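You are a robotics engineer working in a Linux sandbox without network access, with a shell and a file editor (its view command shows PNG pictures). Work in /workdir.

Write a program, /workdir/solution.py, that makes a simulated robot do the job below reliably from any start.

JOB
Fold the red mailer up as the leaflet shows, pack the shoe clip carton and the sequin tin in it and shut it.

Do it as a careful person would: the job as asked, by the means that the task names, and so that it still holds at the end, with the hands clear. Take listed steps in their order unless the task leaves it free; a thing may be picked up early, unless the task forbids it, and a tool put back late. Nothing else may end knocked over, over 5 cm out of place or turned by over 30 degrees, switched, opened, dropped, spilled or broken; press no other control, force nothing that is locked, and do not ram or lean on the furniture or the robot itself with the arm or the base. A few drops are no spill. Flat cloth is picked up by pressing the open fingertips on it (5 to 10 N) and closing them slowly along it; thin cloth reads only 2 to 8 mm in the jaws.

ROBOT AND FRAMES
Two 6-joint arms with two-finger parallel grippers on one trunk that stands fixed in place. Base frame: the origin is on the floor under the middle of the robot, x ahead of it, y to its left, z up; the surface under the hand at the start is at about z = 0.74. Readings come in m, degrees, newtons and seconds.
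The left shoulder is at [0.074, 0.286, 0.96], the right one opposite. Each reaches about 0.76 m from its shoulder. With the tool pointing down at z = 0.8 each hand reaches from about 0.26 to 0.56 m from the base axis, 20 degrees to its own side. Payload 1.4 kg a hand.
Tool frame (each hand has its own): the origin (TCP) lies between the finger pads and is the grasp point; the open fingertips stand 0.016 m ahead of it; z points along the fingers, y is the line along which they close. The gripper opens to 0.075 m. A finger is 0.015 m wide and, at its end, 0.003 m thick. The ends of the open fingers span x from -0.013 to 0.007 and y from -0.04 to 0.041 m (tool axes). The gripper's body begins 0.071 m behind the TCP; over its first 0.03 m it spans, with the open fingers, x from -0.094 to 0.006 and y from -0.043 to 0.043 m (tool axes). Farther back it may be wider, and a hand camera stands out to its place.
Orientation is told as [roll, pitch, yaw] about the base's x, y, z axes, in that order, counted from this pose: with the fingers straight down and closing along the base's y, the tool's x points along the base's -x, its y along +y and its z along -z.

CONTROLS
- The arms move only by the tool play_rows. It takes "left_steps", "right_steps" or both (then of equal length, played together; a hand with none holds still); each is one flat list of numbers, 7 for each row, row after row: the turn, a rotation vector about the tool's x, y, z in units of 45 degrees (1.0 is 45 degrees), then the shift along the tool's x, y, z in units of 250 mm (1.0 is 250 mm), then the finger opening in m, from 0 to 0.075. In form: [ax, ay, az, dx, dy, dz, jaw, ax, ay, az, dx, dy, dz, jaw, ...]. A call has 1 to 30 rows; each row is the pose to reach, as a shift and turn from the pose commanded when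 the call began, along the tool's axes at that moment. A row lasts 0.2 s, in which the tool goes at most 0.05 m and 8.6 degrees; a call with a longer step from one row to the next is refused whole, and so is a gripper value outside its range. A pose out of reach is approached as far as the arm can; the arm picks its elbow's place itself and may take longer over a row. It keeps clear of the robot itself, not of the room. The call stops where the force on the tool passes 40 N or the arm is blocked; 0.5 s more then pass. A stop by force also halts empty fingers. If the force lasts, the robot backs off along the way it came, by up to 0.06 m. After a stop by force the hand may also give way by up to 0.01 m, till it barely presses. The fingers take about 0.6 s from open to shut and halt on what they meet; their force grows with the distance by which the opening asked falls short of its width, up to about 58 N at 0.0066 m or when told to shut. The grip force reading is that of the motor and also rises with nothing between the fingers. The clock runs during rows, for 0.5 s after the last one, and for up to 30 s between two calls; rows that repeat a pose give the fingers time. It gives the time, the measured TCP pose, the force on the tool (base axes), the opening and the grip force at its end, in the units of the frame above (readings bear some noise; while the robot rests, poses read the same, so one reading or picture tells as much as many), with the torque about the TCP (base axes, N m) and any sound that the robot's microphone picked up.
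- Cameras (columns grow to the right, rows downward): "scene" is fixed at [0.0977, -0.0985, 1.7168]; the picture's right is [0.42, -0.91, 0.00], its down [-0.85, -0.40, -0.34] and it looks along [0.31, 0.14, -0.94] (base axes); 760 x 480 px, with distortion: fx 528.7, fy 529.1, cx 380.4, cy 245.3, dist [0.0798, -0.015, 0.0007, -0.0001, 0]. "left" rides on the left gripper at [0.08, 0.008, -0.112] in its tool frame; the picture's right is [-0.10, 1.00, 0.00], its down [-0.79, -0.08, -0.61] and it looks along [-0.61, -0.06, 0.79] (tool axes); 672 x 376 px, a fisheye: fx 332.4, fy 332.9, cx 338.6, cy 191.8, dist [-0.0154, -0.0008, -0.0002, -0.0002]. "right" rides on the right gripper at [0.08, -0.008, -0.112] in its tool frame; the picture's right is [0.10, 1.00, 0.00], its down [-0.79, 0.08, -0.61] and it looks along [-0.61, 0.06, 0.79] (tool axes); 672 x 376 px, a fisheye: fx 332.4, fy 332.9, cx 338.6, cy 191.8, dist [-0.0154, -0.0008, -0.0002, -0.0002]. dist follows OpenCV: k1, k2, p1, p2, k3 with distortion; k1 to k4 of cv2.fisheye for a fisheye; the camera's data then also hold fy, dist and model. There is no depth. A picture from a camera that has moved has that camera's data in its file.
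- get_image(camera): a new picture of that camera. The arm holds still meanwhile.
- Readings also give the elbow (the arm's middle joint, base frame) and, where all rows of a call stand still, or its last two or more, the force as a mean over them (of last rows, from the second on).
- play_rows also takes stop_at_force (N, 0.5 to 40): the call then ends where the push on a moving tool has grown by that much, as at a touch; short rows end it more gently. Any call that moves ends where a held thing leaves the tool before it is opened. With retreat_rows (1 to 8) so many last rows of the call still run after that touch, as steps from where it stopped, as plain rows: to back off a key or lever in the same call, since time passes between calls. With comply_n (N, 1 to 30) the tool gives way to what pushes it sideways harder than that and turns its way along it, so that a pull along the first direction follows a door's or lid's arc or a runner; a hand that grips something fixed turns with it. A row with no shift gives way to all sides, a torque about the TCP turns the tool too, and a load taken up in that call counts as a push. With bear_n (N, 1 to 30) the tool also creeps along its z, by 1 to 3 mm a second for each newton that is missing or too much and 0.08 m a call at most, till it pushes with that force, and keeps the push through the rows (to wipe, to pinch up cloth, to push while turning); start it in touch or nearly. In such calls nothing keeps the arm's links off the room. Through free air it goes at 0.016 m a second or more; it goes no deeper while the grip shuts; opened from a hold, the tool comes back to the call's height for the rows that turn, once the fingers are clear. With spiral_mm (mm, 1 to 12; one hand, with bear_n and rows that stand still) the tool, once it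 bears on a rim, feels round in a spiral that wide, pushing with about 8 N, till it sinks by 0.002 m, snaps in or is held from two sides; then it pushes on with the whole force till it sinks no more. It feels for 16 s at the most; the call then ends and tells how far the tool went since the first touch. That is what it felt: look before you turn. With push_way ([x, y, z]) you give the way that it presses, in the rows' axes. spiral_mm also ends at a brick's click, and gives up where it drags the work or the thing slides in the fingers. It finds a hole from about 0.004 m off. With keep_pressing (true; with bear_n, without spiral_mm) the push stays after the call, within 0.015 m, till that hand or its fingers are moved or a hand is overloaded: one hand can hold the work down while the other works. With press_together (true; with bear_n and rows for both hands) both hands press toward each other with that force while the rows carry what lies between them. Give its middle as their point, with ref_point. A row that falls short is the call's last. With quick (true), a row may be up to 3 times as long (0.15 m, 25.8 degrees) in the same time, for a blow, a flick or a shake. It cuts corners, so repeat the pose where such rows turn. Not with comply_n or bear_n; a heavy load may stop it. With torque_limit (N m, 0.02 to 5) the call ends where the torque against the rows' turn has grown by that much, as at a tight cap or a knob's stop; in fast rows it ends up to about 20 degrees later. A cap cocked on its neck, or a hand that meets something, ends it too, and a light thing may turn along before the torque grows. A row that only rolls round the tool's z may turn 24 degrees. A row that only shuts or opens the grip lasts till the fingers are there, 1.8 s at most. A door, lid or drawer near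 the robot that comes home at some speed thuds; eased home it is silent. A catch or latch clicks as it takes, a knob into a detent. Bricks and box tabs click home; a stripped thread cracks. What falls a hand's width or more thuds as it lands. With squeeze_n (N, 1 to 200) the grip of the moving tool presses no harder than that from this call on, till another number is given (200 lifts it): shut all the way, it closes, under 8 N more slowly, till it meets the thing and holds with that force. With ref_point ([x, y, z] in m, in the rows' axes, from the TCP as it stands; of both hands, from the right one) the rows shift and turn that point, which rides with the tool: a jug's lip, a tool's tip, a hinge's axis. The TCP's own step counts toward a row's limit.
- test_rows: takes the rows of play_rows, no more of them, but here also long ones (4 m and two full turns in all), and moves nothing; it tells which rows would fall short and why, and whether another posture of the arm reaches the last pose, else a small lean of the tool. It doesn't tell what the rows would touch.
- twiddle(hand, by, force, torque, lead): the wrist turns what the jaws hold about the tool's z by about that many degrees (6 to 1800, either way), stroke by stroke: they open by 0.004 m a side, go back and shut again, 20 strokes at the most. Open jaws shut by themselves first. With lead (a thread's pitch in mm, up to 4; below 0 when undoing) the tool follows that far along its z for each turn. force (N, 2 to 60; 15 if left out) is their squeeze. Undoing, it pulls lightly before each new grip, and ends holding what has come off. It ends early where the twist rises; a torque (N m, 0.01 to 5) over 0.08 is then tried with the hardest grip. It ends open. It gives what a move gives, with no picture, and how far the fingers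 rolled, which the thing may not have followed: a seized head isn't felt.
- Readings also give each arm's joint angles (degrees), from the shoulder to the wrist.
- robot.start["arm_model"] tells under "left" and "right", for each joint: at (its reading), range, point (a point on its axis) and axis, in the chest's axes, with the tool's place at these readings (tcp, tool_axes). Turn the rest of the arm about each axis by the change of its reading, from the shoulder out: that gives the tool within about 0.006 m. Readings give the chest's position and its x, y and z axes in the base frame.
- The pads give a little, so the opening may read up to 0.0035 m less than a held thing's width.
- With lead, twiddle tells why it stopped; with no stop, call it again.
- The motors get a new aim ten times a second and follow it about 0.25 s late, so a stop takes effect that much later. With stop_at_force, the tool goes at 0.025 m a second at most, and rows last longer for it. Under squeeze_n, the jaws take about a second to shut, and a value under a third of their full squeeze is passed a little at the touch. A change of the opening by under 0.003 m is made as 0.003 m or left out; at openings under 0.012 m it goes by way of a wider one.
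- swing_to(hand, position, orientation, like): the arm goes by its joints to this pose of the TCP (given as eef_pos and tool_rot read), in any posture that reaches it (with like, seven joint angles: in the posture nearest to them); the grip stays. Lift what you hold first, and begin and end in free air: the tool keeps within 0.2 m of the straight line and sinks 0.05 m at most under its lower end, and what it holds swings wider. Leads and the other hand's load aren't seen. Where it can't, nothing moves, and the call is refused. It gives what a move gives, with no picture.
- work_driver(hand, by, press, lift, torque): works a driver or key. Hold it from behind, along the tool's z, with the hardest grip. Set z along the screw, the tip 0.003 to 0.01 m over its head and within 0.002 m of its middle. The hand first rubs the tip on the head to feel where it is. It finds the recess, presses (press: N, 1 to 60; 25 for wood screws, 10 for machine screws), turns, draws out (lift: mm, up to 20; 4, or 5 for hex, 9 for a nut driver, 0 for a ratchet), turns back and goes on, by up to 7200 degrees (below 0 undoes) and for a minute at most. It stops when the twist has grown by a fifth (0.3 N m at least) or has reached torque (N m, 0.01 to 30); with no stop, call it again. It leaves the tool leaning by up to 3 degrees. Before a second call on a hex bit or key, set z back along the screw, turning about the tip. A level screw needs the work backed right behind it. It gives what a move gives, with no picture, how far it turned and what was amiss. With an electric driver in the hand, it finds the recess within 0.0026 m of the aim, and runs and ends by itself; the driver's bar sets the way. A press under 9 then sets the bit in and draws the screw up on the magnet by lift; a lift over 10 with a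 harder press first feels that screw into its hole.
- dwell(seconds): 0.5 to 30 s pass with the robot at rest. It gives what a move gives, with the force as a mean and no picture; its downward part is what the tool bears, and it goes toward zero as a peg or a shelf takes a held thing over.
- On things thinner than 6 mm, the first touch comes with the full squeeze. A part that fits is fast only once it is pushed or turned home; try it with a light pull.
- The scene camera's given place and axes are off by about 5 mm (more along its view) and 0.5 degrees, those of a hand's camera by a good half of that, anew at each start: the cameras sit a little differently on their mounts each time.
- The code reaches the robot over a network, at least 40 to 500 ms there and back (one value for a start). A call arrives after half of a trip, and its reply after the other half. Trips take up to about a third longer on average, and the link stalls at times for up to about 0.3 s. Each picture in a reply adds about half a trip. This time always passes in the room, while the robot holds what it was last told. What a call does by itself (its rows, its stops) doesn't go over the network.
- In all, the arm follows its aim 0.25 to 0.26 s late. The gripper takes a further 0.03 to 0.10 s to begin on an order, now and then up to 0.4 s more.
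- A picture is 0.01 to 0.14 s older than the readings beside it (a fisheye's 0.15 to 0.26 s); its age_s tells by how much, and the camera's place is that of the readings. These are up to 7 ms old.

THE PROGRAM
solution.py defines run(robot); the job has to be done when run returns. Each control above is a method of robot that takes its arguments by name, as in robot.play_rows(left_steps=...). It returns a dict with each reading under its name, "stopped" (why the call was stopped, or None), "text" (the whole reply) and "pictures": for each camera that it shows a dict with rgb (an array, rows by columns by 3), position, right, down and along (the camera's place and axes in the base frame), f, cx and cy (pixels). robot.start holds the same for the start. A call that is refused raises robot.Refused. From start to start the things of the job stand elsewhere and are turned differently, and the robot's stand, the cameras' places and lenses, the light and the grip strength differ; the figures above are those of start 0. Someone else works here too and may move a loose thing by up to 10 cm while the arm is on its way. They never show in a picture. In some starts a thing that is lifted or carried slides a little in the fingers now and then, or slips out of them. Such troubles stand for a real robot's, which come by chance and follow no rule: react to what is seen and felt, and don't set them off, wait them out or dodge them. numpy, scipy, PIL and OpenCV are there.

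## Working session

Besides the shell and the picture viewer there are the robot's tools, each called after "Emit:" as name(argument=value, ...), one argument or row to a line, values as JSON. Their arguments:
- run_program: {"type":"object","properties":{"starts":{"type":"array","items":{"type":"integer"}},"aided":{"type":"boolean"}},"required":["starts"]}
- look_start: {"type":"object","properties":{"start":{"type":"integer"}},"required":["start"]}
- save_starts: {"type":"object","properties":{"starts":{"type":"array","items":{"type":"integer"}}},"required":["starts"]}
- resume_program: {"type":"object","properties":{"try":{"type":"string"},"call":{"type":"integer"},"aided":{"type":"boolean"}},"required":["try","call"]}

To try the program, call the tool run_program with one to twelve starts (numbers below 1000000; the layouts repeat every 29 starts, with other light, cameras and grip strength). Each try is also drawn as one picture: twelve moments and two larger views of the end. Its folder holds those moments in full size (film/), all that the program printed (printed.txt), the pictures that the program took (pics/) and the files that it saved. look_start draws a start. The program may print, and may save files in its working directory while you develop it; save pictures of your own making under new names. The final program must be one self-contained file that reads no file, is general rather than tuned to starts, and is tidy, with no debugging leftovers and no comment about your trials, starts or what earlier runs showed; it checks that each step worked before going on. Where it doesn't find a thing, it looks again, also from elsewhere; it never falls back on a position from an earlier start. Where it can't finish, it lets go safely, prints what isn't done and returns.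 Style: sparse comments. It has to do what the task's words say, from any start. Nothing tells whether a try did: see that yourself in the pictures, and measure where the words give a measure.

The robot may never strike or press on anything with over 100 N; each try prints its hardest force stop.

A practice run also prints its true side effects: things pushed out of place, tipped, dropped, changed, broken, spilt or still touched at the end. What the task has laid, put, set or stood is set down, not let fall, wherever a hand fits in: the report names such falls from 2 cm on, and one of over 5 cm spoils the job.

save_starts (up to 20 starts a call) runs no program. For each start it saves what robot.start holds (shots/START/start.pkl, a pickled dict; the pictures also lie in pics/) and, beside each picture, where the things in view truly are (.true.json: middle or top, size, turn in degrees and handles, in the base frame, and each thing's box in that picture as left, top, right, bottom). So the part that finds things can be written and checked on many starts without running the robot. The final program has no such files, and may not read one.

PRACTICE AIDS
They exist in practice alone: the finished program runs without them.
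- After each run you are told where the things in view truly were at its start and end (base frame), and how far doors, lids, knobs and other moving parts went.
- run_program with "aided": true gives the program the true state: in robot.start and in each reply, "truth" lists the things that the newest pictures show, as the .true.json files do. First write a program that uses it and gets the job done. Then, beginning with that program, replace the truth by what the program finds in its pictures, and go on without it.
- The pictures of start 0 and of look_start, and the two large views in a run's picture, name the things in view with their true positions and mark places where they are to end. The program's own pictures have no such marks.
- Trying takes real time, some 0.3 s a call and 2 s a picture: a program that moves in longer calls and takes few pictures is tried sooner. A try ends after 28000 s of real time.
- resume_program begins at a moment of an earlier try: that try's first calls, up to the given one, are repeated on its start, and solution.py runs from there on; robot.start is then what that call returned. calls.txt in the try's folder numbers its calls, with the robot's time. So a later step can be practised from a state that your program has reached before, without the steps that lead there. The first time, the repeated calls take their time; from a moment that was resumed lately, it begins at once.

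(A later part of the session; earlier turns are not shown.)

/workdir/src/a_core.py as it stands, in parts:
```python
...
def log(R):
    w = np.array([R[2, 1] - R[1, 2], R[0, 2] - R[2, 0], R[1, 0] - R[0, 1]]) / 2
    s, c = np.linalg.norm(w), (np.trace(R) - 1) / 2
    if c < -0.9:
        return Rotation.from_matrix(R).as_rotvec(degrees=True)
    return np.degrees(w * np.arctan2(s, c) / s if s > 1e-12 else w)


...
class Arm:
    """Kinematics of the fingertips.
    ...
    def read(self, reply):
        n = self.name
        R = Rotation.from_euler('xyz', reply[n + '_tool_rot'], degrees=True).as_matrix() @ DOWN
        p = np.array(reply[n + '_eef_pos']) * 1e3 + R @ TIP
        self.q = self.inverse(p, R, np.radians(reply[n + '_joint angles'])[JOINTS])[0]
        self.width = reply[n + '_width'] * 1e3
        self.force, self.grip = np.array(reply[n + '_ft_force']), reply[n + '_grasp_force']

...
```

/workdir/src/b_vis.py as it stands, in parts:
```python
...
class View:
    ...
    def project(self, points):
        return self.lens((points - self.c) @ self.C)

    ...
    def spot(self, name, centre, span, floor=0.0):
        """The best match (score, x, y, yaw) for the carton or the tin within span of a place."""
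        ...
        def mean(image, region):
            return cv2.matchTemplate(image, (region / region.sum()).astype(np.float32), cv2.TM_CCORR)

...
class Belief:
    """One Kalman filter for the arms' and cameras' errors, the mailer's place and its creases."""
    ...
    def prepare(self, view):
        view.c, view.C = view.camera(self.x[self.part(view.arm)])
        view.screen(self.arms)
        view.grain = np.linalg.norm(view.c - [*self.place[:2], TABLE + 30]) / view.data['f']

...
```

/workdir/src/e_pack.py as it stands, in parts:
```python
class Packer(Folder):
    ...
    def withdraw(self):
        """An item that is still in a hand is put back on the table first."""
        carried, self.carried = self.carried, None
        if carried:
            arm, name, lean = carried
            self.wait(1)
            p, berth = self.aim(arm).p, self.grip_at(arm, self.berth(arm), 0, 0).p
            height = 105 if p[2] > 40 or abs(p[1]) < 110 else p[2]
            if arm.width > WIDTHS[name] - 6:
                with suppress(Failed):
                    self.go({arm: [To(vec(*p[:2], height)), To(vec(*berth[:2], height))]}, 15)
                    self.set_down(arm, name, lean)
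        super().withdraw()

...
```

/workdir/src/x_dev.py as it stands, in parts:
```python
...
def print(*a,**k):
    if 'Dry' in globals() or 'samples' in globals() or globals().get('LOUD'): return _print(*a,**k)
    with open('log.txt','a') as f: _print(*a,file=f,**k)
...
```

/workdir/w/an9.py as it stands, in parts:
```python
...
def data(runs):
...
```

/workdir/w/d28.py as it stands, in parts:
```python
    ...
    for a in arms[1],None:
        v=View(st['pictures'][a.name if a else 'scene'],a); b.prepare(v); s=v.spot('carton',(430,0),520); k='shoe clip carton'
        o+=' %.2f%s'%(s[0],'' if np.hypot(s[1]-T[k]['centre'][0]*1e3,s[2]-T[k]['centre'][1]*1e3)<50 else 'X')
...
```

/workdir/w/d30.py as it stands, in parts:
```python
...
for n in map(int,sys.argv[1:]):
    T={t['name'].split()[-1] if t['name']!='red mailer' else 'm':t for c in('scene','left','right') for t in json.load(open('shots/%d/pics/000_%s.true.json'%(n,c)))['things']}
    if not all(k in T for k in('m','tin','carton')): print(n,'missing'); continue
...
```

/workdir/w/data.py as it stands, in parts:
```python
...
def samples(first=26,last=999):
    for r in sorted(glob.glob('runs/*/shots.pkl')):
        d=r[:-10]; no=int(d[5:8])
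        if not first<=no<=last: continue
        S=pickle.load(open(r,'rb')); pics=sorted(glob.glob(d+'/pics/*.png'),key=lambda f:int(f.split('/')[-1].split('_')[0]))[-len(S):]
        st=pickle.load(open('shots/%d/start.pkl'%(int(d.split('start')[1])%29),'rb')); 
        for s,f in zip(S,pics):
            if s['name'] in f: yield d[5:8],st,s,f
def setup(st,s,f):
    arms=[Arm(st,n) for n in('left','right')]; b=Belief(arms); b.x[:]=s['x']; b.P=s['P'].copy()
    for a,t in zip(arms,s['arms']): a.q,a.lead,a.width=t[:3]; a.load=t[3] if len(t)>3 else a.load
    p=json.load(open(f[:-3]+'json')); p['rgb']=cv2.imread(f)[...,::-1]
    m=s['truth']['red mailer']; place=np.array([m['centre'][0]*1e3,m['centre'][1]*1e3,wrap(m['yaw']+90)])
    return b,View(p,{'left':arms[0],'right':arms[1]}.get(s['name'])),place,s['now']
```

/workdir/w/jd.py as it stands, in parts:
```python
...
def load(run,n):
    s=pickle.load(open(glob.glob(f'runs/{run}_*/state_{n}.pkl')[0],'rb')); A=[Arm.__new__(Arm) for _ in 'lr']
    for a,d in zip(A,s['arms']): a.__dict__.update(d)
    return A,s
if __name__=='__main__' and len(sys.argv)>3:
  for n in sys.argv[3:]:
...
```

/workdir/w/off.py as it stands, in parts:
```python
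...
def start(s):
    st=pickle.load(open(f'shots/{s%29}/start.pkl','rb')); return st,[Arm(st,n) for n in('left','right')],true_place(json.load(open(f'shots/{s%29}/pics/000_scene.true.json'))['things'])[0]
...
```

```bash
cd /workdir; cat src/b_vis.py; ls runs/093_start6/pics | head -30; cat w/mont.py
```

```text
CARD = 2.7
STEPS = np.array([(1, 0, 0), (0, 1, 0), (0, 0, 0.5), (0.7, 0.7, 0), (0.7, -0.7, 0)])


class Panel:
    """One flat part of the blank: u runs toward the lid, v to the left."""

    def __init__(self, name, parent, pivot, outward, outline, cuts):
        self.name, self.parent = name, parent
        self.pivot = np.array([*pivot, 0.0])
        self.axis = np.cross([*outward, 0.0], Z)
        self.outline = np.array([[*p, 0.0] for p in outline])
        ends = np.roll(self.outline, -1, 0)
        along = ends - self.outline
        self.normals = np.cross(along, Z) / np.linalg.norm(along, axis=1)[:, None]
        self.normals *= np.sign(((self.outline - self.outline.mean(0)) * self.normals).sum(1))[:, None]
        points, normals, cut = [], [], []
        for a, d, n, kind in zip(self.outline, along, self.normals, cuts):
            count = int(np.linalg.norm(d) / 4) if kind != '-' else 0
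            points += [a + d * (i + 0.5) / count for i in range(count)]
            normals += [n] * count
            cut += [kind == 'c'] * count
        self.rim, self.rim_normals = np.reshape(points, (-1, 3)), np.reshape(normals, (-1, 3))
        self.cut = np.array(cut, bool)
        self.contour = np.concatenate([np.linspace(a, b, int(np.linalg.norm(b - a) / 40) + 1, endpoint=False)
                                       for a, b in zip(self.outline, ends)])


def make_panels():
    def both(half):
        return half + [(u, -v) for u, v in half[::-1]]

    panels = [
        Panel('base', None, (0, 0), (1, 0), both([(-51.5, 88.2), (51.5, 88.2)]), 'ffff'),
        Panel('front', 'base', (-51.5, 0), (-1, 0), both([(-110, 11), (-110, 85), (-51.5, 85)]), 'cfffc-'),
        Panel('back', 'base', (51.5, 0), (1, 0), both([(51.5, 85), (110.2, 85)]), 'ffff'),
        Panel('lid', 'back', (110.2, 0), (1, 0), both([(110.2, 77.2), (210, 77.2)]), 'fff-'),
        Panel('tuck', 'lid', (210, 0), (1, 0), both([(210, 72.4), (245, 72.1), (257, 65.3), (263, 52)]), 'ccccccc-')]
    for s, side in (1, 'left '), (-1, 'right '):
        def add(name, parent, v, outline, cuts):
            parent = parent if parent in ('base', 'front', 'back', 'lid') else side + parent
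            panels.append(Panel(side + name, parent, (0, s * v), (0, s), [(u, s * w) for u, w in outline], cuts))

        ear = [(54.5, 85), (55.8, 132.2), (92, 132.2), (106.7, 108), (108.2, 85)]
        add('front ear', 'front', 85, [(-u, v) for u, v in ear], 'cccc-')
        add('back ear', 'back', 85, ear, 'cccc-')
        add('outer', 'base', 88.2, [(-52.4, 88.2), (-52.4, 147.3), (52.4, 147.3), (52.4, 88.2)], 'cfc-')
        add('top', 'outer', 147.3, [(-48, 147.3), (-48, 154.1), (48, 154.1), (48, 147.3)], 'cfc-')
        add('inner', 'top', 154.1, [(-47.8, 154.1), (-45.8, 211.4), (-11, 211.4), (11, 211.4), (45.8, 211.4),
                                    (47.8, 154.1)], 'cc-cc-')
        add('wing', 'lid', 77.2, [(113, 77.2), (114, 82), (124, 101), (138, 116.8), (160, 126.5), (186, 126.5),
                                  (203, 77.2)], '-ccccc-')
    return {panel.name: panel for panel in panels}


PANELS = make_panels()
CREASES = list(PANELS)[1:]


def unfold(place, angles):
    """The pose (R, t) of every panel, for the base's place (x, y, yaw) and the creases' angles."""
    poses = {'base': (rot(Z, place[2]), np.array([place[0], place[1], TABLE + CARD / 2]))}
    for name, angle in zip(CREASES, angles):
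        panel = PANELS[name]
        R, t = poses[panel.parent]
        turned = R @ rot(panel.axis, angle)
        poses[name] = turned, t + (R - turned) @ panel.pivot
    return poses


def hand_hulls(p, R, jaw, side):
    """Convex parts of a hand, as corner points."""
    def block(xs, ys, zs):
        return [(x, y, z) for x in xs for y in ys for z in zs]

    parts = [block((-94, 6), (-43, 43), (-75, -96)), block((-73, -15), (-29, 29), (-96, -200)),
             block((64, 98), (8 * side - 16, 8 * side + 16), (-122, -156)) + block((0,), (-10, 10), (-125, -145))]
    for s in (-1, 1):
        y = s * jaw / 2
        parts.append(block((-5, 6), (y, y + 3 * s), (0,)) + block((-50, 6), (y, y + 11 * s), (-40,))
                     + block((-80, 6), (y, y + 22 * s), (-65, -75)))
    return [p + np.array(part) @ R.T for part in parts]


class View:
    APEX = np.array([[6.0, -39.6, -0.2], [6.0, 39.6, -0.2]])

    def __init__(self, picture, arm=None):
        self.data, self.arm, self.rgb = picture, arm, picture['rgb']
        if arm:
            self.q, self.width = arm.q - PLAY * arm.lead, arm.width
        self.given = np.array(picture['position']) * 1e3, Rotation.from_matrix(
            np.array([picture['right'], picture['down'], picture['along']]).T).as_matrix()
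        image = self.rgb.astype(np.float32) + 6
        self.redness = np.clip(3 * (0.72 - image[..., 1] / image[..., 0]), 0, 1)
        self.colour = np.log(image)
        self.light = self.colour[..., 0].copy()
        wooden = (image[..., 0] > 1.25 * image[..., 2]) & (image[..., 0] > 70)
        self.evidence = np.where(self.redness > 0.6, 1, np.where(wooden, -1, -0.3)).astype(np.float32)

    def camera(self, errors):
        if self.arm:
            return self.arm.camera(*self.arm.pose(self.q, errors), errors)
        return self.given[0] + errors[:3], exp(errors[3:]) @ self.given[1]

    def lens(self, q):
        d = self.data
        k = d['dist']
        if d['model'] == 'fisheye':
            r = np.hypot(q[..., 0], q[..., 1]) + 1e-12
            t = np.arctan2(r, q[..., 2])
            t2 = t * t
            s = t * (1 + t2 * (k[0] + t2 * (k[1] + t2 * (k[2] + t2 * k[3])))) / r
            x, y = q[..., 0] * s, q[..., 1] * s
        else:
            z = np.maximum(q[..., 2], 1.0)
            a, b = q[..., 0] / z, q[..., 1] / z
            r2 = np.minimum(a * a + b * b, 2.0)
            s = 1 + r2 * (k[0] + r2 * (k[1] + r2 * k[4]))
            x = a * s + 2 * k[2] * a * b + k[3] * (r2 + 2 * a * a)
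            y = b * s + k[2] * (r2 + 2 * b * b) + 2 * k[3] * a * b
        return np.stack([d['f'] * x + d['cx'], d['fy'] * y + d['cy']], -1)

    def project(self, points):
        return self.lens((points - self.c) @ self.C)

    def apexes(self, errors):
        c, C = self.arm.camera(np.zeros(3), np.eye(3), errors)
        return self.lens((self.APEX - c) @ C)

    def fingertips(self):
        """Pixels of the two open fingertips, or None."""
        if not self.arm or self.width < OPEN - 1:
            return None
        found = []
        for x, y in np.round(self.apexes(np.zeros(23))).astype(int):
            patch = cv2.resize(self.rgb[y - 28:y + 32, x - 28:x + 28].max(2).astype(np.float32),
                               None, fx=4, fy=4, interpolation=cv2.INTER_CUBIC)
            dark, light = np.percentile(patch[-40:], 8), np.percentile(patch[:60], 25)
            labels = cv2.connectedComponents((patch < (dark + light) / 2).astype(np.uint8))[1]
            ys, xs = np.nonzero(labels == np.bincount(labels[-1], minlength=2)[1:].argmax() + 1)
            if light - dark < 40 or not len(ys):
                return None
            span = xs[ys == ys.min() + 8]
            if ys.min() < 4 or not 0 < len(span) < 50:
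                return None
            found.append([x - 28.5 + (span.mean() + 0.5) / 4, y - 28.5 + ys.min() / 4])
        return np.array(found)

    def screen(self, arms):
        """Mark the pixels that the robot's own parts cover."""
        self.covered = np.zeros(self.light.shape, np.uint8)
        ball = np.array([(x, y, z) for x in (-30, 30) for y in (-30, 30) for z in (-30, 30)])
        for arm in arms:
            p, R = arm.pose()
            hulls = hand_hulls(p, R, arm.width, arm.side)
            joints = arm.forward(arm.q)[3]
            if arm is self.arm:
                hulls = hulls[:1] + hulls[3:]
            else:
                hulls += [np.r_[a + ball, b + ball] for a, b in zip(joints[1:5], joints[2:])]
            for hull in hulls:
                hull = ((hull[:, None] + hull) / 2).reshape(-1, 3)
                hull = hull[(hull - self.c) @ self.C[:, 2] > 10]
                if len(hull):
                    cv2.fillConvexPoly(self.covered, cv2.convexHull(self.project(hull).astype(np.int32)), 1)
        self.covered = cv2.dilate(self.covered, np.ones((9, 9), np.uint8)).astype(np.float32)
        self.evidence *= 1 - self.covered

    def overlap(self, poses):
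        """How many square millimetres of the mailer's outline fall on red, less those that do not."""
        contours = [PANELS[name].contour @ R.T + t for name, (R, t) in poses.items()]
        pixels = (8 * self.project(np.concatenate(contours))).astype(np.int32)
        mask = np.zeros(self.light.shape, np.uint8)
        for polygon in np.split(pixels, np.cumsum([len(c) for c in contours])[:-1]):
            cv2.fillPoly(mask, [polygon], 1, shift=3)
        return cv2.mean(self.evidence, mask)[0] * cv2.countNonZero(mask) * self.grain ** 2

    def support(self, poses, names):
        """How many millimetres of these panels' edges are found, less some for those that are not."""
        _, uv, n, _, clear = self.edges(poses, names)
        found = self.contrast(uv, n, clear, np.arange(-2.5, 3)).max(1, initial=0)
        return 4 * ((np.minimum(2 * found, 1) - 0.4) * np.where(clear, 1, 0.4)).sum()

    def spot(self, name, centre, span, floor=0.0):
        """The best match (score, x, y, yaw) for the carton or the tin within span of a place."""
        steps = np.arange(-span - 80, span + 81, 2.0)
        x, y = np.meshgrid(centre[0] + steps, centre[1] + steps, indexing='ij')
        uv = self.project(np.dstack([x, y, 0 * x + TABLE + floor + (9 if name == 'tin' else 14)])).astype(np.float32)
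        r, g, b = np.moveaxis(cv2.remap(self.colour, uv, None, cv2.INTER_LINEAR), -1, 0)
        seen = (cv2.remap(self.covered, uv, None, cv2.INTER_LINEAR, borderValue=1) == 0) & (np.maximum(r, b) > 3.4)
        wood = seen & (r - b > 0.2) & (r - g < 0.45)
        if wood.sum() < 300:
            return 0, *centre[:2], 0
        warm, gold = r - b - np.median((r - b)[wood]), g - b - np.median((g - b)[wood])
        pale, blue, yellow = (np.clip(f, 0, 1).astype(np.float32) * seen
                              for f in (-warm / 0.2 - 0.3, -warm / 0.3 - 2, gold / 0.25 - 1))
        u, v = np.mgrid[-76:77:2, -76:77:2]

        def mean(image, region):
            return cv2.matchTemplate(image, (region / region.sum()).astype(np.float32), cv2.TM_CCORR)

        def match(yaw):
            a, c = np.tensordot(rot(Z, -yaw)[:2, :2], [u, v], 1)
            if name == 'tin':
                out = np.hypot(a, c) - 27
                score = mean(blue, out < 0) - mean(pale, (out > 9) & (out < 25))
            else:
                out = np.maximum(abs(a) - 47.5, abs(c) - 24)
                score = mean(pale - blue, (out < 0) & (c > -10)) * mean(yellow, (out < 0) & (c < -10)).clip(0)
                score = np.sqrt(score.clip(0)) - 0.6 * mean(pale + yellow, (out > 0) & (out < 16))
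            i, j = np.add(np.unravel_index(score.argmax(), score.shape), 38)
            return score.max(), x[i, j], y[i, j], yaw

        if name == 'tin':
            return match(0)
        rough = max(map(match, range(0, 360, 15)))[3]
        return max(map(match, rough + np.arange(-10, 11, 2.5)))

    def edges(self, poses, names):
        """The visible edge points of the red faces, with their pixels and outward pixel normals."""
        P, N, T, owner, cut, edge_on = [], [], [], [], [], []
        for name in names:
            panel, (R, t) = PANELS[name], poses[name]
            facing = (self.c - t - R @ panel.outline.mean(0)) @ R[:, 2]
            P.append((panel.rim + np.sign(facing) * CARD / 2 * Z) @ R.T + t)
            N.append(panel.rim_normals @ R.T)
            T.append(np.cross(R[:, 2], N[-1]))
            owner += [list(PANELS).index(name)] * len(panel.rim)
            cut.append(panel.cut)
            edge_on += [abs(facing) < 8] * len(panel.rim)
        P, N, T, cut, owner = *map(np.concatenate, (P, N, T, cut)), np.array(owner)
        uv = self.project(P)
        n = (self.project(P + T) - uv)[:, ::-1] * [1, -1]
        n /= np.linalg.norm(n, axis=1)[:, None] + 1e-9
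        n *= np.sign(((self.project(P + N) - uv) * n).sum(1))[:, None]
        ray = P - self.c
        far = np.linalg.norm(ray, axis=1)
        across = np.cross(T, ray / far[:, None])
        across *= np.sign((across * N).sum(1))[:, None]
        hidden = self.depth(P - across, poses) < far - 3
        backed = np.isfinite(self.depth(P + 2.5 * across, poses))
        pale = cut & (-(N * ray).sum(1) / far * CARD * self.data['f'] / far > 1.5)
        pixel = np.clip(uv.round().astype(int), 0, np.array(self.light.shape[::-1]) - 1)
        ok = ~hidden & (np.abs(pixel - uv).max(1) < 1) & (self.covered[pixel[:, 1], pixel[:, 0]] == 0)
        ok &= (ray @ self.C[:, 2] > 0) & ~np.array(edge_on)
        return P[ok], uv[ok], n[ok], owner[ok], (pale | ~backed)[ok]

    def depth(self, points, poses):
        """How far the rays through these points run till they meet the mailer."""
        rays = points - self.c
        rays /= np.linalg.norm(rays, axis=1)[:, None]
        nearest = np.full(len(rays), np.inf)
        for name, panel in PANELS.items():
            R, t = poses[name]
            eye, ways = (self.c - t) @ R, rays @ R
            far = (np.sign(eye[2]) * CARD / 2 - eye[2]) / (ways[:, 2] + 1e-12)
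            spot = eye + far[:, None] * ways
            inside = (spot @ panel.normals.T < (panel.outline * panel.normals).sum(1) + 0.3).all(1) & (far > 0)
            nearest = np.where(inside, np.minimum(nearest, far), nearest)
        return nearest

    def contrast(self, uv, n, clear, s):
        """How much each place along the normals looks like the edge of a red face."""
        def sample(image, shift):
            at = uv[:, None] + (s + shift)[..., None] * n[:, None]
            return map_coordinates(image, at[..., ::-1].transpose(2, 0, 1), order=1, cval=np.nan)

        inside, outside = sample(self.redness, -1.2), sample(self.redness, 1.2)
        step = np.abs(sample(self.light, -1.2) - sample(self.light, 1.2))
        score = np.maximum(inside - outside, 0) + ~clear[:, None] * np.minimum(1.5 * step, 0.6) * inside * outside
        return np.nan_to_num(score * (sample(self.covered, 0) == 0))


class Belief:
    """One Kalman filter for the arms' and cameras' errors, the mailer's place and its creases."""
    SCENE, PLACE, ANGLES = slice(46, 52), slice(52, 55), slice(55, 55 + len(CREASES))
    LOCAL = np.array([0.7, 0.7, 0.5, 0.14, 0.14, 0.14])

    def __init__(self, arms):
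        self.arms = arms
        spread = np.r_[0.5, 1.2, 0.7, 4, 2.5, 2.5, 20, 15, 15, 0.7, 1, 3, 3, 3, 0.35, 0.35, 0.35, self.LOCAL]
        self.P = np.diag(np.r_[spread, spread, 5, 5, 7, 0.5, 0.5, 0.5, 10, 10, 3, np.full(len(CREASES), 0.3)] ** 2)
        self.x = np.zeros(len(self.P))
        for arm in arms:
            part = self.part(arm)
            arm.errors = self.x[part]
            H = self.slopes(lambda e: arm.pose(np.radians([25, 35, 90, 55, 85, 0]), e)[0], arm.errors)
            gain = self.P[part, part] @ H.T
            self.P[part, part] -= gain @ np.linalg.solve(H @ gain + 8 ** 2 * np.eye(3), gain.T)
        self.place, self.angles = self.x[self.PLACE], self.x[self.ANGLES]
        self.place[0] = 400

    def part(self, arm):
        return slice(0, 23) if arm is self.arms[0] else slice(23, 46) if arm else self.SCENE

    @staticmethod
    def slopes(function, x):
        zero = function(x)
        return np.array([(function(x + d) - zero) * 100 for d in np.eye(len(x)) / 100]).T

    def reset(self, index, value, spread):
        self.P[index, :] = self.P[:, index] = 0
        index = np.arange(len(self.x))[index]
        self.x[index], self.P[index, index] = value, np.square(spread)

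    def sensitivity(self, view, poses, P, uv, n, owner):
        """How far each edge pixel moves along its normal with each number of the state."""
        g = np.array([((view.project(P + d) - uv) * n).sum(1) * 10 for d in np.eye(3) / 10]).T
        part = self.part(view.arm)

        def camera(e):
            c, C = view.camera(e)
            return np.r_[c, np.radians(log(C @ view.C.T))]

        H = np.zeros((len(P), len(self.x)))
        H[:, part] = -np.c_[g, np.cross(P - view.c, g)] @ self.slopes(camera, self.x[part])
        H[:, self.PLACE] = np.c_[g[:, :2], np.radians(np.cross(P - poses['base'][1], g)[:, 2])]
        for i, name in enumerate(PANELS):
            own = owner == i
            while name != 'base' and own.any():
                panel, (R, t) = PANELS[name], poses[name]
                lever = np.cross(P[own] - t - R @ panel.pivot, g[own]) @ (R @ panel.axis)
                H[own, self.ANGLES.start + CREASES.index(name)] = np.radians(lever)
                name = panel.parent
        return H

    def prepare(self, view):
        view.c, view.C = view.camera(self.x[self.part(view.arm)])
        view.screen(self.arms)
        view.grain = np.linalg.norm(view.c - [*self.place[:2], TABLE + 30]) / view.data['f']

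    def search(self, views, doubtful=(), reach=16):
        """The place and the angles that best explain the red areas, from a wide search."""
        prior = np.r_[self.place, self.angles]
        for view in views:
            view.c, view.C = view.camera(self.x[self.part(view.arm)])

        def worth(x, names=()):
            poses = unfold(x[:3], x[3:])
            away = np.log1p(((x - prior) / 8) ** 2).sum()
            return sum(v.overlap(poses) + (8 * v.support(poses, names) if names else 0) for v in views) - 150 * away

        def climb(x, step):
            best = worth(x)
            while step > 0.9:
                trials = [x + np.r_[step * way, 0 * prior[3:]] for way in np.r_[STEPS, -STEPS]]
                values = [worth(trial) for trial in trials]
                if max(values) > best:
                    x, best = trials[np.argmax(values)], max(values)
                else:
                    step /= 2
            return x

        starts = [prior + np.r_[a * reach, b * reach, c * reach / 4, 0 * prior[3:]] for a, b, c in np.indices((3, 3, 3)).reshape(3, -1).T - 1]
        x = max((climb(start, 16) for start in sorted(starts, key=worth)[-1 - reach // 30:]), key=worth)
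        for span in 150, 25:
            for name in doubtful:
                i = 3 + CREASES.index(name)
                names = [name] + [n for n in CREASES if PANELS[n].parent == name]
                angles = x[i] + np.arange(-span, span + 1, 5 if span > 50 else 2.5)
                most = 92 if name in ('front', 'back') else 125
                trials = [np.r_[x[:i], angle, x[i + 1:]] for angle in angles if -25 < angle < most]
                if name.endswith('top'):
                    names = [PANELS[name].parent, *names]
                    grid = np.mgrid[-3:4, -4:5].reshape(2, -1).T * ([14, 22] if span > 50 else [3, 5])
                    grid = grid + ([48, 92] if span > 50 else [x[i - 1], x[i] + x[i + 1]])
                    trials = [np.r_[x[:i - 1], outer, 0.44 * fold, 0.56 * fold, x[i + 2:]] for outer, fold in grid]
                x = max(trials + [x], key=lambda trial: worth(trial, names))
            x = climb(x, 4)
        return x

    def update(self, view, guess=None):
        """Fit the state to a picture. Returns the numbers of matched and of expected edge points."""
        part = self.part(view.arm)
        if view.arm:
            self.reset(slice(part.stop - 6, part.stop), 0, self.LOCAL)
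        prior, firm = self.x.copy(), np.linalg.inv(self.P)
        base, pull = firm.copy(), np.zeros(len(prior))
        tips = view.fingertips()
        if tips is not None:
            H = np.zeros((4, len(prior)))
            H[:, part] = self.slopes(lambda e: view.apexes(e).ravel(), prior[part])
            base += H.T @ H
            pull = H.T @ (tips - view.apexes(prior[part])).ravel()
        if guess is not None:
            self.place[:] = guess
        view.c, view.C = view.camera(self.x[part])
        for share in 1, 1, 0.6, 0.4, 0.25, 0.15, 0.08, 0.04, 0, 0:
            poses = unfold(self.place, self.angles)
            P, uv, n, owner, clear = view.edges(poses, PANELS)
            if len(P) < 10:
                self.x[:] = prior
                return 0, 0
            H = self.sensitivity(view, poses, P, uv, n, owner)
            width = np.minimum(2.5 * np.sqrt(((H @ self.P) * H).sum(1)), 45) * share + 3
            s = np.arange(-width.max() - 1, width.max() + 1.1, 0.5)
            score = view.contrast(uv, n, clear, s)
            k = (score * (1 - 0.4 * np.abs(s) / width[:, None]) * (np.abs(s) < width[:, None])).argmax(1)
            k, i = np.clip(k, 1, len(s) - 2), np.arange(len(k))
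            a, b, c = score[i, k - 1], score[i, k], score[i, k + 1]
            d = s[k] + 0.5 * np.clip(0.5 * (a - c) / (a - 2 * b + c - 1e-9), -1, 1)
            trust = (b > 0.2) * np.where(clear, 1, 0.3) / 1.5 ** 2
            change, scale = np.zeros(len(prior)), width / 4
            for _ in range(6):
                w = trust / (1 + ((d - H @ change) / scale) ** 2) / np.maximum(1, scale / 2)
                info = base + H.T @ (H * w[:, None])
                change = np.linalg.solve(info, H.T @ (w * d) + pull - base @ (self.x - prior))
            self.x += change
            view.c, view.C = view.camera(self.x[part])
        self.P = np.linalg.inv(info)
        good = (trust > 0) & (np.abs(d - H @ change) < 1.5)
        return (good & clear).sum(), clear.sum()

    def absorb(self, view):
        """Take in a picture of the mailer at rest, if it fits."""
        x, P = self.x.copy(), self.P.copy()
        matched, expected = self.update(view, self.search([view], reach=30)[:3])
        if matched < max(0.65 * expected, 40):
            self.x[:], self.P = x, P

    def fit(self, views, doubtful=()):
        """Fit the state to pictures, searching more widely while they disagree with it. Tells whether they agree."""
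        x, P = self.x.copy(), self.P.copy()
        best = 0, x, P
        for reach in (16, 80) if doubtful else (0, 16, 80):
            found = self.search(views, doubtful, reach) if reach else x[self.PLACE.start:]
            self.reset(self.PLACE, found[:3], [4, 4, 1.5])
            self.reset(self.ANGLES, found[3:], [4 if name in doubtful else 2 for name in CREASES])
            matched, expected = np.array([self.update(view) for view in views]).T
            share = matched.sum() / max(expected.sum(), 60)
            if share > best[0] and (matched > np.maximum(0.6 * expected, 30)).any():
                best = share, self.x.copy(), self.P
            self.x[:], self.P = x, P.copy()
            if best[0] > 0.8:
                break
        self.share, self.x[:], self.P = best
        return self.share > 0
000_left.json
000_left.png
000_right.json
000_right.png
000_scene.json
000_scene.png
004_scene.json
004_scene.png
005_left.json
005_left.png
006_right.json
006_right.png
009_left.json
009_left.png
010_right.json
010_right.png
012_left.json
012_left.png
013_right.json
013_right.png
016_left.json
016_left.png
017_right.json
017_right.png
020_left.json
020_left.png
022_right.json
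022_right.png
023_scene.json
023_scene.png
import sys,cv2,glob,numpy as np
# mont.py run idx...  : crops of film frames
run=glob.glob('runs/%s_*'%sys.argv[1])[0]; fs=sorted(glob.glob(run+'/film/*'))
ims=[cv2.imread(fs[int(i)]) for i in sys.argv[2:]]; print([f.split('/')[-1] for f in fs],ims[0].shape)
h=min(i.shape[0] for i in ims); ims=[cv2.resize(i,(i.shape[1]*h//i.shape[0],h)) for i in ims]
if len(ims)%2 and len(ims)>1: ims.append(ims[0]*0)
im=np.vstack([np.hstack(ims[i:i+2]) for i in range(0,len(ims),2)]); cv2.imwrite('w/m0.png',im)
```

```bash
cd /workdir; python - <<'E'
import cv2,numpy as np,glob
fs=sorted(glob.glob('runs/093_start6/pics/0[23]*_right.png')); print(fs)
ims=[cv2.imread(f) for f in fs[:3]]+[cv2.resize(cv2.imread('runs/093_start6/pics/023_scene.png'),(672,376))]
cv2.imwrite('w/m0.png',np.vstack([np.hstack(ims[:2]),np.hstack(ims[2:4])]))
E
```

```text
['runs/093_start6/pics/022_right.png', 'runs/093_start6/pics/028_right.png', 'runs/093_start6/pics/034_right.png']
```

View /workdir/w/m0.png

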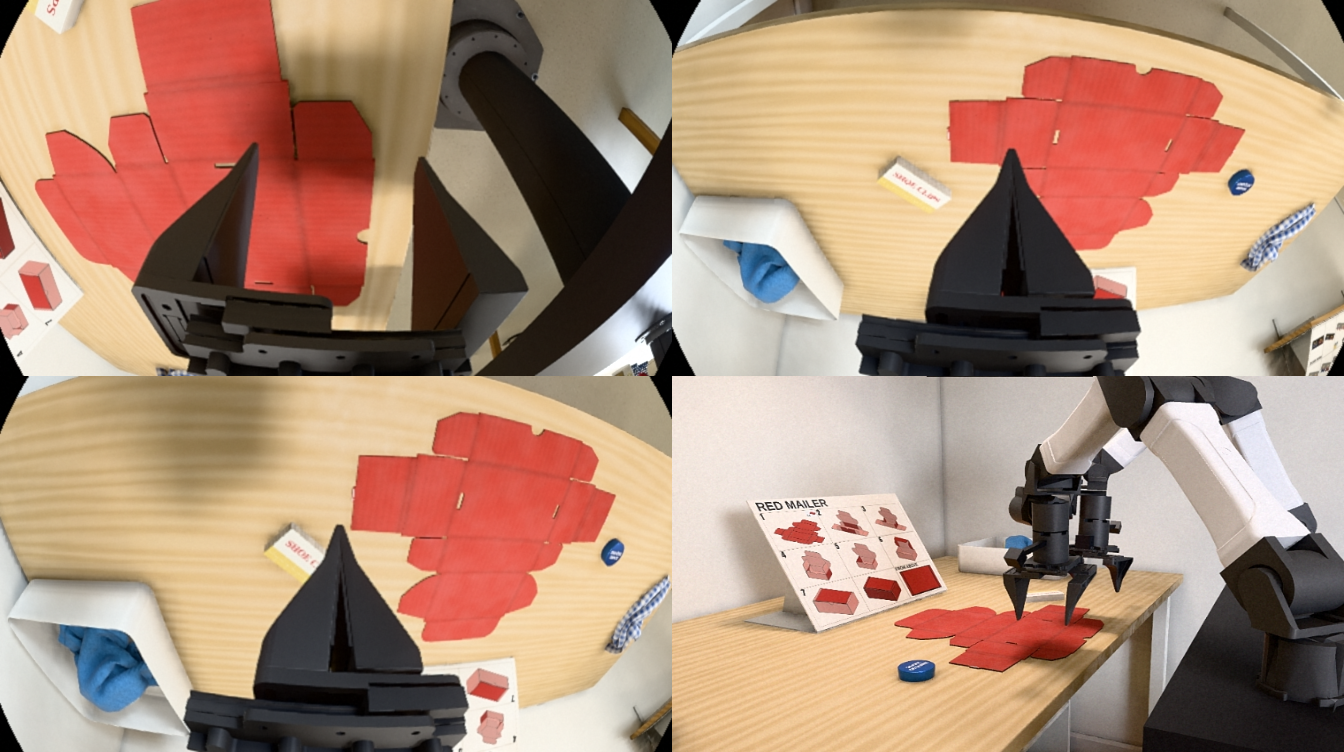

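```bash
cd /workdir; cat w/data.py | head -60; ls w/*.py | tail -50 | tr '\n' ' '; ls shots | wc -l; python - <<'E'
import cv2,numpy as np
im=cv2.imread('runs/093_start6/pics/028_right.png')[...,::-1].astype(float)
c=im[140:225,195:295]
cv2.imwrite('w/m0.png',cv2.resize(c[...,::-1],None,fx=7,fy=7,interpolation=cv2.INTER_NEAREST))
for n,(x,y) in dict(yellow=(232,196),white=(262,195),wood=(240,230),wood2=(290,150),y2=(222,188)).items():
    p=im[y-1:y+2,x-1:x+2].mean((0,1)); l=np.log(p+6); print(n,p.round(),'r-b %.2f g-b %.2f r-g %.2f'%(l[0]-l[2],l[1]-l[2],l[0]-l[1]))
E
```

```text
import glob,json,pickle,time,sys
for f in('src/a_core.py','src/b_vis.py','src/c_job.py','src/d_fold.py','src/e_pack.py','src/x_dev.py'): exec(open(f).read())
def samples(first=26,last=999):
    for r in sorted(glob.glob('runs/*/shots.pkl')):
        d=r[:-10]; no=int(d[5:8])
        if not first<=no<=last: continue
        S=pickle.load(open(r,'rb')); pics=sorted(glob.glob(d+'/pics/*.png'),key=lambda f:int(f.split('/')[-1].split('_')[0]))[-len(S):]
        st=pickle.load(open('shots/%d/start.pkl'%(int(d.split('start')[1])%29),'rb')); 
        for s,f in zip(S,pics):
            if s['name'] in f: yield d[5:8],st,s,f
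def setup(st,s,f):
    arms=[Arm(st,n) for n in('left','right')]; b=Belief(arms); b.x[:]=s['x']; b.P=s['P'].copy()
    for a,t in zip(arms,s['arms']): a.q,a.lead,a.width=t[:3]; a.load=t[3] if len(t)>3 else a.load
    p=json.load(open(f[:-3]+'json')); p['rgb']=cv2.imread(f)[...,::-1]
    m=s['truth']['red mailer']; place=np.array([m['centre'][0]*1e3,m['centre'][1]*1e3,wrap(m['yaw']+90)])
    return b,View(p,{'left':arms[0],'right':arms[1]}.get(s['name'])),place,s['now']
w/e26.py w/e27.py w/e28.py w/e29.py w/e3.py w/e30.py w/e31.py w/e32.py w/e33.py w/e34.py w/e35.py w/e36.py w/e37.py w/e38.py w/e39.py w/e4.py w/e40.py w/e41.py w/e42.py w/e43.py w/e44.py w/e45.py w/e46.py w/e47.py w/e48.py w/e49.py w/e5.py w/e50.py w/e51.py w/e52.py w/e53.py w/e54.py w/e55.py w/e6.py w/e7.py w/e8.py w/e9.py w/geo.py w/jd.py w/kin.py w/lib0.py w/mont.py w/off.py w/place.py w/refit.py w/s_back.py w/s_ear.py w/setup.py w/top.py w/vis0.py 29
yellow [250. 222. 142.] r-b 0.55 g-b 0.43 r-g 0.12
white [249. 221. 211.] r-b 0.16 g-b 0.05 r-g 0.12
wood [246. 215. 167.] r-b 0.38 g-b 0.24 r-g 0.13
wood2 [226.  87.  73.] r-b 1.08 g-b 0.17 r-g 0.91
y2 [249. 223. 139.] r-b 0.56 g-b 0.45 r-g 0.11[ WARN:0@0.033] global loadsave.cpp:1063 imwrite_ Unsupported depth image for selected encoder is fallbacked to CV_8U.
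```

View /workdir/w/m0.png

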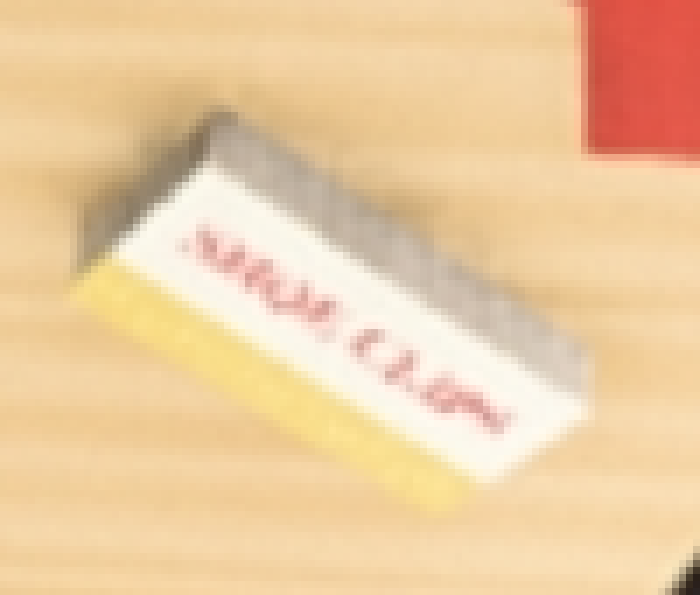

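```bash
cd /workdir; grep -l "spot(" w/*.py; ls shots/0 shots/0/pics; cat $(grep -l "spot(" w/d*.py | tail -1) | head -50
```

```text
w/d27.py
w/d28.py
w/d30.py
w/d33.py
shots/0:
pics
start.pkl

shots/0/pics:
000_left.json
000_left.png
000_left.true.json
000_right.json
000_right.png
000_right.true.json
000_scene.json
000_scene.png
000_scene.true.json
exec(open('w/dry.py').read())
class V:
    def __init__(s,g): s.g=g
    def spot(s,name,c,*a): return (1,*s.g.items[name])
Dry.shoot=lambda g,arm: V(g)
Dry.shut=lambda g,a,s: (setattr(a,'jaw',0),setattr(a,"width",50 if s in(14,20) else 2.5),a.width)[-1]
Dry.inspect=lambda g,a,d=(): g.park()
Dry.demand=lambda g,c,t:None
for d in (0,0,0),:
    print('==',d); g=Dry(BLANK_PLACE+d); g.items=dict(tin=vec(410,385,0),carton=vec(410,-385,40)); g.spots=dict(g.items); g.park(); g.raise_walls(); print('-- ears'); g.belief.angles[1]=70; g.turn_ears_in(); print('-- sides'); 
    g.fold_sides(); print('-- pack'); g.inside=lambda s:True; g.pack_items(); print('-- flaps'); g.bend_flaps(); print('-- lid'); g.shut_lid()
```

Emit:
save_starts(
  starts=[900,901,902,903,904,905,906,907,908,909,910,911,912,913,914,915,916,917,918,919],
)

```text
shots/900: start.pkl, pics/000_scene.true.json, pics/000_right.true.json, pics/000_left.true.json
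shots/901: start.pkl, pics/000_scene.true.json, pics/000_right.true.json, pics/000_left.true.json
shots/902: start.pkl, pics/000_scene.true.json, pics/000_right.true.json, pics/000_left.true.json
shots/903: start.pkl, pics/000_scene.true.json, pics/000_right.true.json, pics/000_left.true.json
shots/904: start.pkl, pics/000_scene.true.json, pics/000_right.true.json, pics/000_left.true.json
shots/905: start.pkl, pics/000_scene.true.json, pics/000_right.true.json, pics/000_left.true.json
shots/906: start.pkl, pics/000_scene.true.json, pics/000_right.true.json, pics/000_left.true.json
shots/907: start.pkl, pics/000_scene.true.json, pics/000_right.true.json, pics/000_left.true.json
shots/908: start.pkl, pics/000_scene.true.json, pics/000_right.true.json, pics/000_left.true.json
shots/909: start.pkl, pics/000_scene.true.json, pics/000_right.true.json, pics/000_left.true.json
shots/910: start.pkl, pics/000_scene.true.json, pics/000_right.true.json, pics/000_left.true.json
shots/911: start.pkl, pics/000_scene.true.json, pics/000_right.true.json, pics/000_left.true.json
shots/912: start.pkl, pics/000_scene.true.json, pics/000_right.true.json, pics/000_left.true.json
shots/913: start.pkl, pics/000_scene.true.json, pics/000_right.true.json, pics/000_left.true.json
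shots/914: start.pkl, pics/000_scene.true.json, pics/000_right.true.json, pics/000_left.true.json
shots/915: start.pkl, pics/000_scene.true.json, pics/000_right.true.json, pics/000_left.true.json
shots/916: start.pkl, pics/000_scene.true.json, pics/000_right.true.json, pics/000_left.true.json
shots/917: start.pkl, pics/000_scene.true.json, pics/000_right.true.json, pics/000_left.true.json
shots/918: start.pkl, pics/000_scene.true.json, pics/000_right.true.json, pics/000_left.true.json
shots/919: start.pkl, pics/000_scene.true.json, pics/000_right.true.json, pics/000_left.true.json
```

Emit:
save_starts(
  starts=[920,921,922,923,924,925,926,927,928,929,930,931,932,933,934,935,936,937,938,939],
)

```text
shots/920: start.pkl, pics/000_scene.true.json, pics/000_right.true.json, pics/000_left.true.json
shots/921: start.pkl, pics/000_scene.true.json, pics/000_right.true.json, pics/000_left.true.json
shots/922: start.pkl, pics/000_scene.true.json, pics/000_right.true.json, pics/000_left.true.json
shots/923: start.pkl, pics/000_scene.true.json, pics/000_right.true.json, pics/000_left.true.json
shots/924: start.pkl, pics/000_scene.true.json, pics/000_right.true.json, pics/000_left.true.json
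shots/925: start.pkl, pics/000_scene.true.json, pics/000_right.true.json, pics/000_left.true.json
shots/926: start.pkl, pics/000_scene.true.json, pics/000_right.true.json, pics/000_left.true.json
shots/927: start.pkl, pics/000_scene.true.json, pics/000_right.true.json, pics/000_left.true.json
shots/928: start.pkl, pics/000_scene.true.json, pics/000_right.true.json, pics/000_left.true.json
shots/929: start.pkl, pics/000_scene.true.json, pics/000_right.true.json, pics/000_left.true.json
shots/930: start.pkl, pics/000_scene.true.json, pics/000_right.true.json, pics/000_left.true.json
shots/931: start.pkl, pics/000_scene.true.json, pics/000_right.true.json, pics/000_left.true.json
shots/932: start.pkl, pics/000_scene.true.json, pics/000_right.true.json, pics/000_left.true.json
shots/933: start.pkl, pics/000_scene.true.json, pics/000_right.true.json, pics/000_left.true.json
shots/934: start.pkl, pics/000_scene.true.json, pics/000_right.true.json, pics/000_left.true.json
shots/935: start.pkl, pics/000_scene.true.json, pics/000_right.true.json, pics/000_left.true.json
shots/936: start.pkl, pics/000_scene.true.json, pics/000_right.true.json, pics/000_left.true.json
shots/937: start.pkl, pics/000_scene.true.json, pics/000_right.true.json, pics/000_left.true.json
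shots/938: start.pkl, pics/000_scene.true.json, pics/000_right.true.json, pics/000_left.true.json
shots/939: start.pkl, pics/000_scene.true.json, pics/000_right.true.json, pics/000_left.true.json
```

```bash
cd /workdir; cat > w/d37.py <<'E'
# colour statistics of carton / tin / wood / red in all pictures with truth
exec(open('w/data.py').read())
def cases():
    for d in sorted(glob.glob('shots/*'),key=lambda s:int(s[6:])):
        st=pickle.load(open(d+'/start.pkl','rb')); arms=[Arm(st,n) for n in('left','right')]; b=Belief(arms)
        for cam in 'left','right','scene':
            tr=json.load(open(d+'/pics/000_%s.true.json'%cam)); tr=tr if isinstance(tr,list) else tr.get('things',tr)
            v=View(st['pictures'][cam],{'left':arms[0],'right':arms[1]}.get(cam)); b.prepare(v)
            yield d[6:]+cam[0],v,{t['name']:t for t in tr}
    for no,st,s,f in samples(80):
        if s['where'] in('find','take','set_down','pack','survey'):
            b,v,_,_=setup(st,s,f); b.prepare(v)
            yield f[5:].replace('/pics',''),v,{k:t for k,t in s['truth'].items()}
if __name__=='__main__':
    rows=[]
    for tag,v,tr in cases():
        t=tr.get('shoe clip carton')
        if t is None: continue
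        c=np.array(t['centre'])*1e3
        if c[2]>752: continue
        score,x,y,yaw=v.spot('carton',c,60)
        rows.append((score,tag,np.hypot(x-c[0],y-c[1]),v.project(c).round(),np.linalg.norm(c-v.c).round()))
    rows.sort(key=lambda r:r[0]); print(len(rows))
    for r in rows:
        if r[0]<0.5: print('%.2f %s err%.0f'%r[:3],r[3],r[4])
E
python w/d37.py 2>&1 | tail -150 | cut -c1-100 | column -c 200
```

```text
bash: column: command not found
```

```bash
cd /workdir; python w/d37.py 2>&1 > w/o.txt; head -1 w/o.txt; wc -l w/o.txt; tail -n +2 w/o.txt | cut -c1-70 | paste - - - | head -50
```

```text
573
318 w/o.txt
-0.01 080_start3/071_left.png err91 [103. 318.] 875.0	-0.01 093_start9/069_left.png err91 [ 92. 362.] 840.0	-0.00 089_start0/063_left.png err91 [ 89. 364.] 841.0
-0.00 922r err70 [163. 129.] 401.0	-0.00 911r err88 [133. 164.] 497.0	-0.00 080_start21/067_left.png err91 [102. 313.] 856.0
-0.00 089_start26/066_left.png err91 [ 91. 364.] 848.0	-0.00 093_start4/055_left.png err73 [ 22. 139.] 732.0	-0.00 080_start3/056_left.png err91 [ 57. 298.] 856.0
-0.00 924l err84 [102. 176.] 583.0	-0.00 089_start12/026_left.png err91 [ 23. 180.] 862.0	-0.00 929r err85 [145. 129.] 416.0
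-0.00 089_start2/048_left.png err84 [ 22. 136.] 729.0	-0.00 22r err77 [166. 131.] 398.0	-0.00 093_start12/026_left.png err91 [ 21. 177.] 860.0
-0.00 080_start3/005_left.png err64 [ 81. 154.] 609.0	-0.00 915r err91 [152. 146.] 425.0	-0.00 924r err68 [188. 139.] 395.0
-0.00 6s err91 [417. 284.] 1324.0	-0.00 093_start4/027_left.png err68 [ 51. 189.] 791.0	0.00 5l err91 [-30. 211.] 999.0
0.00 7l err91 [ -4. 227.] 936.0	0.00 12l err91 [-18. 225.] 989.0	0.00 936l err91 [-11. 209.] 878.0
0.00 080_start0/049_left.png err0 [274. 406.] 669.0	0.00 080_start12/052_left.png err0 [249. 403.] 706.0	0.00 080_start12/054_left.png err0 [282. 401.] 682.0
0.00 080_start16/051_left.png err0 [236. 412.] 821.0	0.00 080_start19/052_left.png err0 [262. 413.] 752.0	0.00 080_start26/053_left.png err0 [227. 405.] 745.0
0.00 080_start3/048_left.png err0 [232. 420.] 882.0	0.00 080_start7/052_left.png err0 [227. 411.] 790.0	0.00 089_start0/050_left.png err0 [271. 406.] 667.0
0.00 089_start0/583_left.png err0 [294. 315.] 518.0	0.00 089_start1/052_left.png err0 [266. 415.] 786.0	0.00 089_start1/634_left.png err0 [293. 316.] 527.0
0.00 089_start12/053_left.png err0 [254. 403.] 703.0	0.00 089_start16/052_left.png err0 [236. 412.] 820.0	0.00 089_start2/607_left.png err0 [296. 311.] 525.0
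0.00 089_start26/053_left.png err0 [220. 403.] 745.0	0.00 089_start7/060_left.png err0 [227. 411.] 786.0	0.00 089_start7/585_left.png err0 [295. 313.] 513.0
0.00 093_start12/079_left.png err0 [248. 404.] 699.0	0.00 093_start12/597_left.png err0 [298. 317.] 531.0	0.00 093_start26/054_left.png err0 [227. 405.] 744.0
0.00 093_start26/669_left.png err0 [295. 312.] 515.0	0.00 093_start3/050_left.png err0 [234. 420.] 878.0	0.00 093_start3/623_left.png err0 [295. 318.] 528.0
0.00 093_start4/059_left.png err0 [215. 402.] 747.0	0.00 093_start4/593_left.png err0 [298. 312.] 523.0	0.00 093_start5/051_left.png err0 [219. 402.] 742.0
0.00 093_start5/603_left.png err0 [296. 312.] 518.0	0.00 093_start8/034_left.png err0 [248. 400.] 678.0	0.00 093_start8/674_left.png err0 [296. 313.] 517.0
0.00 093_start9/055_left.png err0 [233. 410.] 811.0	0.00 938l err53 [-24. 205.] 927.0	0.00 2l err62 [  3. 239.] 938.0
0.00 909l err68 [-22. 204.] 927.0	0.00 17l err33 [-22. 204.] 938.0	0.00 939r err49 [430. 234.] 530.0
0.00 7r err62 [434. 218.] 494.0	0.00 904l err68 [ -2. 226.] 974.0	0.00 22s err58 [609. 243.] 1193.0
0.00 930l err68 [  7. 232.] 946.0	0.00 3l err64 [ 86. 188.] 655.0	0.00 916s err55 [535. 257.] 1175.0
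0.00 093_start9/004_scene.png err15 [547. 407.] 1046.0	0.00 14s err67 [537. 283.] 1427.0	0.00 910r err50 [180. 213.] 467.0
0.00 2r err11 [446. 244.] 483.0	0.00 093_start6/006_right.png err24 [230. 187.] 455.0	0.00 937s err51 [594. 375.] 1106.0
0.00 932l err88 [ 87. 240.] 670.0	0.00 912l err36 [-16. 221.] 955.0	0.00 917l err89 [ 38. 202.] 664.0
0.00 089_start2/005_left.png err89 [ 47. 183.] 781.0	0.00 089_start2/052_left.png err68 [225. 397.] 687.0	0.00 17r err85 [166. 172.] 486.0
0.00 089_start1/004_scene.png err30 [533. 308.] 1430.0	0.00 917r err88 [151. 172.] 440.0	0.00 093_start3/062_left.png err85 [ 96. 370.] 861.0
0.00 093_start5/063_left.png err86 [ 93. 366.] 851.0	0.00 935l err83 [ 33. 228.] 919.0	0.00 931r err64 [202. 187.] 464.0
0.00 13l err84 [ 17. 235.] 937.0	0.00 093_start4/005_left.png err91 [ 54. 188.] 793.0	0.00 903l err66 [ 13. 243.] 979.0
0.00 6r err65 [408. 252.] 583.0	0.00 3s err57 [414. 318.] 966.0	0.00 6l err74 [ 30. 247.] 930.0
0.00 907l err83 [ 94. 209.] 581.0	0.00 929l err80 [ 62. 187.] 589.0	0.00 931l err70 [ 36. 227.] 884.0
0.00 080_start0/062_left.png err73 [ 93. 367.] 843.0	0.00 093_start6/082_right.png err84 [233. 187.] 462.0	0.00 093_start6/087_left.png err86 [ 37. 191.] 804.0
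0.00 093_start6/112_left.png err86 [ 38. 192.] 804.0	0.00 093_start6/125_scene.png err88 [419. 280.] 1314.0	0.00 093_start6/130_left.png err91 [ 74. 193.] 756.0
0.00 093_start6/040_right.png err88 [171. 149.] 481.0	0.00 4l err78 [ 79. 241.] 669.0	0.00 093_start6/047_right.png err57 [347. 163.] 467.0
0.00 903r err84 [158. 212.] 536.0	0.00 939l err53 [ -6. 228.] 929.0	0.00 093_start12/095_left.png err86 [ 99. 369.] 886.0
0.00 093_start6/100_right.png err58 [348. 161.] 468.0	0.00 089_start12/049_left.png err69 [ 22. 153.] 774.0	0.00 901r err70 [168. 190.] 449.0
0.00 902l err91 [ 29. 237.] 869.0	0.00 920l err68 [-10. 229.] 967.0	0.00 080_start26/068_left.png err80 [ 95. 366.] 849.0
0.00 089_start21/055_left.png err86 [ 53. 293.] 844.0	0.00 089_start7/074_left.png err82 [ 94. 367.] 841.0	0.00 093_start26/068_left.png err81 [ 96. 368.] 848.0
0.00 093_start4/075_left.png err89 [ 94. 365.] 847.0	0.00 093_start6/004_scene.png err91 [417. 284.] 1324.0	0.00 093_start6/089_scene.png err88 [419. 280.] 1314.0
0.00 093_start6/108_right.png err86 [233. 188.] 463.0	0.00 093_start6/118_right.png err81 [171. 149.] 480.0	0.00 093_start6/131_right.png err64 [234. 187.] 462.0
0.00 093_start6/142_right.png err91 [173. 150.] 481.0	0.00 093_start6/094_right.png err63 [170. 149.] 481.0	0.00 093_start6/147_right.png err58 [348. 161.] 469.0
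0.00 908l err91 [ 58. 177.] 588.0	0.00 28l err66 [110. 212.] 661.0	0.00 918r err73 [143. 127.] 412.0
0.00 080_start12/025_left.png err91 [ 26. 175.] 860.0	0.00 089_start1/064_left.png err61 [ 98. 370.] 853.0	0.00 093_start6/027_left.png err79 [ 73. 192.] 756.0
0.00 093_start6/028_right.png err67 [235. 186.] 462.0	0.00 093_start6/048_scene.png err84 [419. 280.] 1314.0	0.00 093_start6/054_left.png err89 [ 75. 193.] 756.0
0.00 093_start6/055_right.png err76 [232. 186.] 462.0	0.00 093_start6/062_scene.png err71 [419. 280.] 1314.0	0.00 093_start6/066_left.png err68 [ 97. 169.] 680.0
0.00 093_start6/068_scene.png err69 [419. 280.] 1314.0	0.00 093_start6/072_left.png err73 [ 42. 179.] 894.0	0.00 093_start6/073_right.png err45 [348. 160.] 467.0
0.00 093_start6/099_left.png err70 [ 43. 178.] 893.0	0.00 093_start6/123_left.png err67 [ 42. 178.] 894.0	0.00 093_start6/133_scene.png err67 [419. 280.] 1314.0
0.00 093_start6/136_left.png err67 [ 38. 193.] 804.0	0.00 093_start6/143_scene.png err80 [419. 280.] 1314.0	0.00 905l err62 [ 22. 259.] 917.0
0.00 093_start6/124_right.png err64 [349. 162.] 468.0	0.00 13r err69 [405. 227.] 522.0	0.00 27l err75 [-14. 222.] 951.0
0.00 911l err83 [ 68. 235.] 690.0	0.00 080_start12/005_left.png err88 [ 22. 172.] 856.0	0.00 080_start12/070_left.png err85 [101. 369.] 893.0
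```

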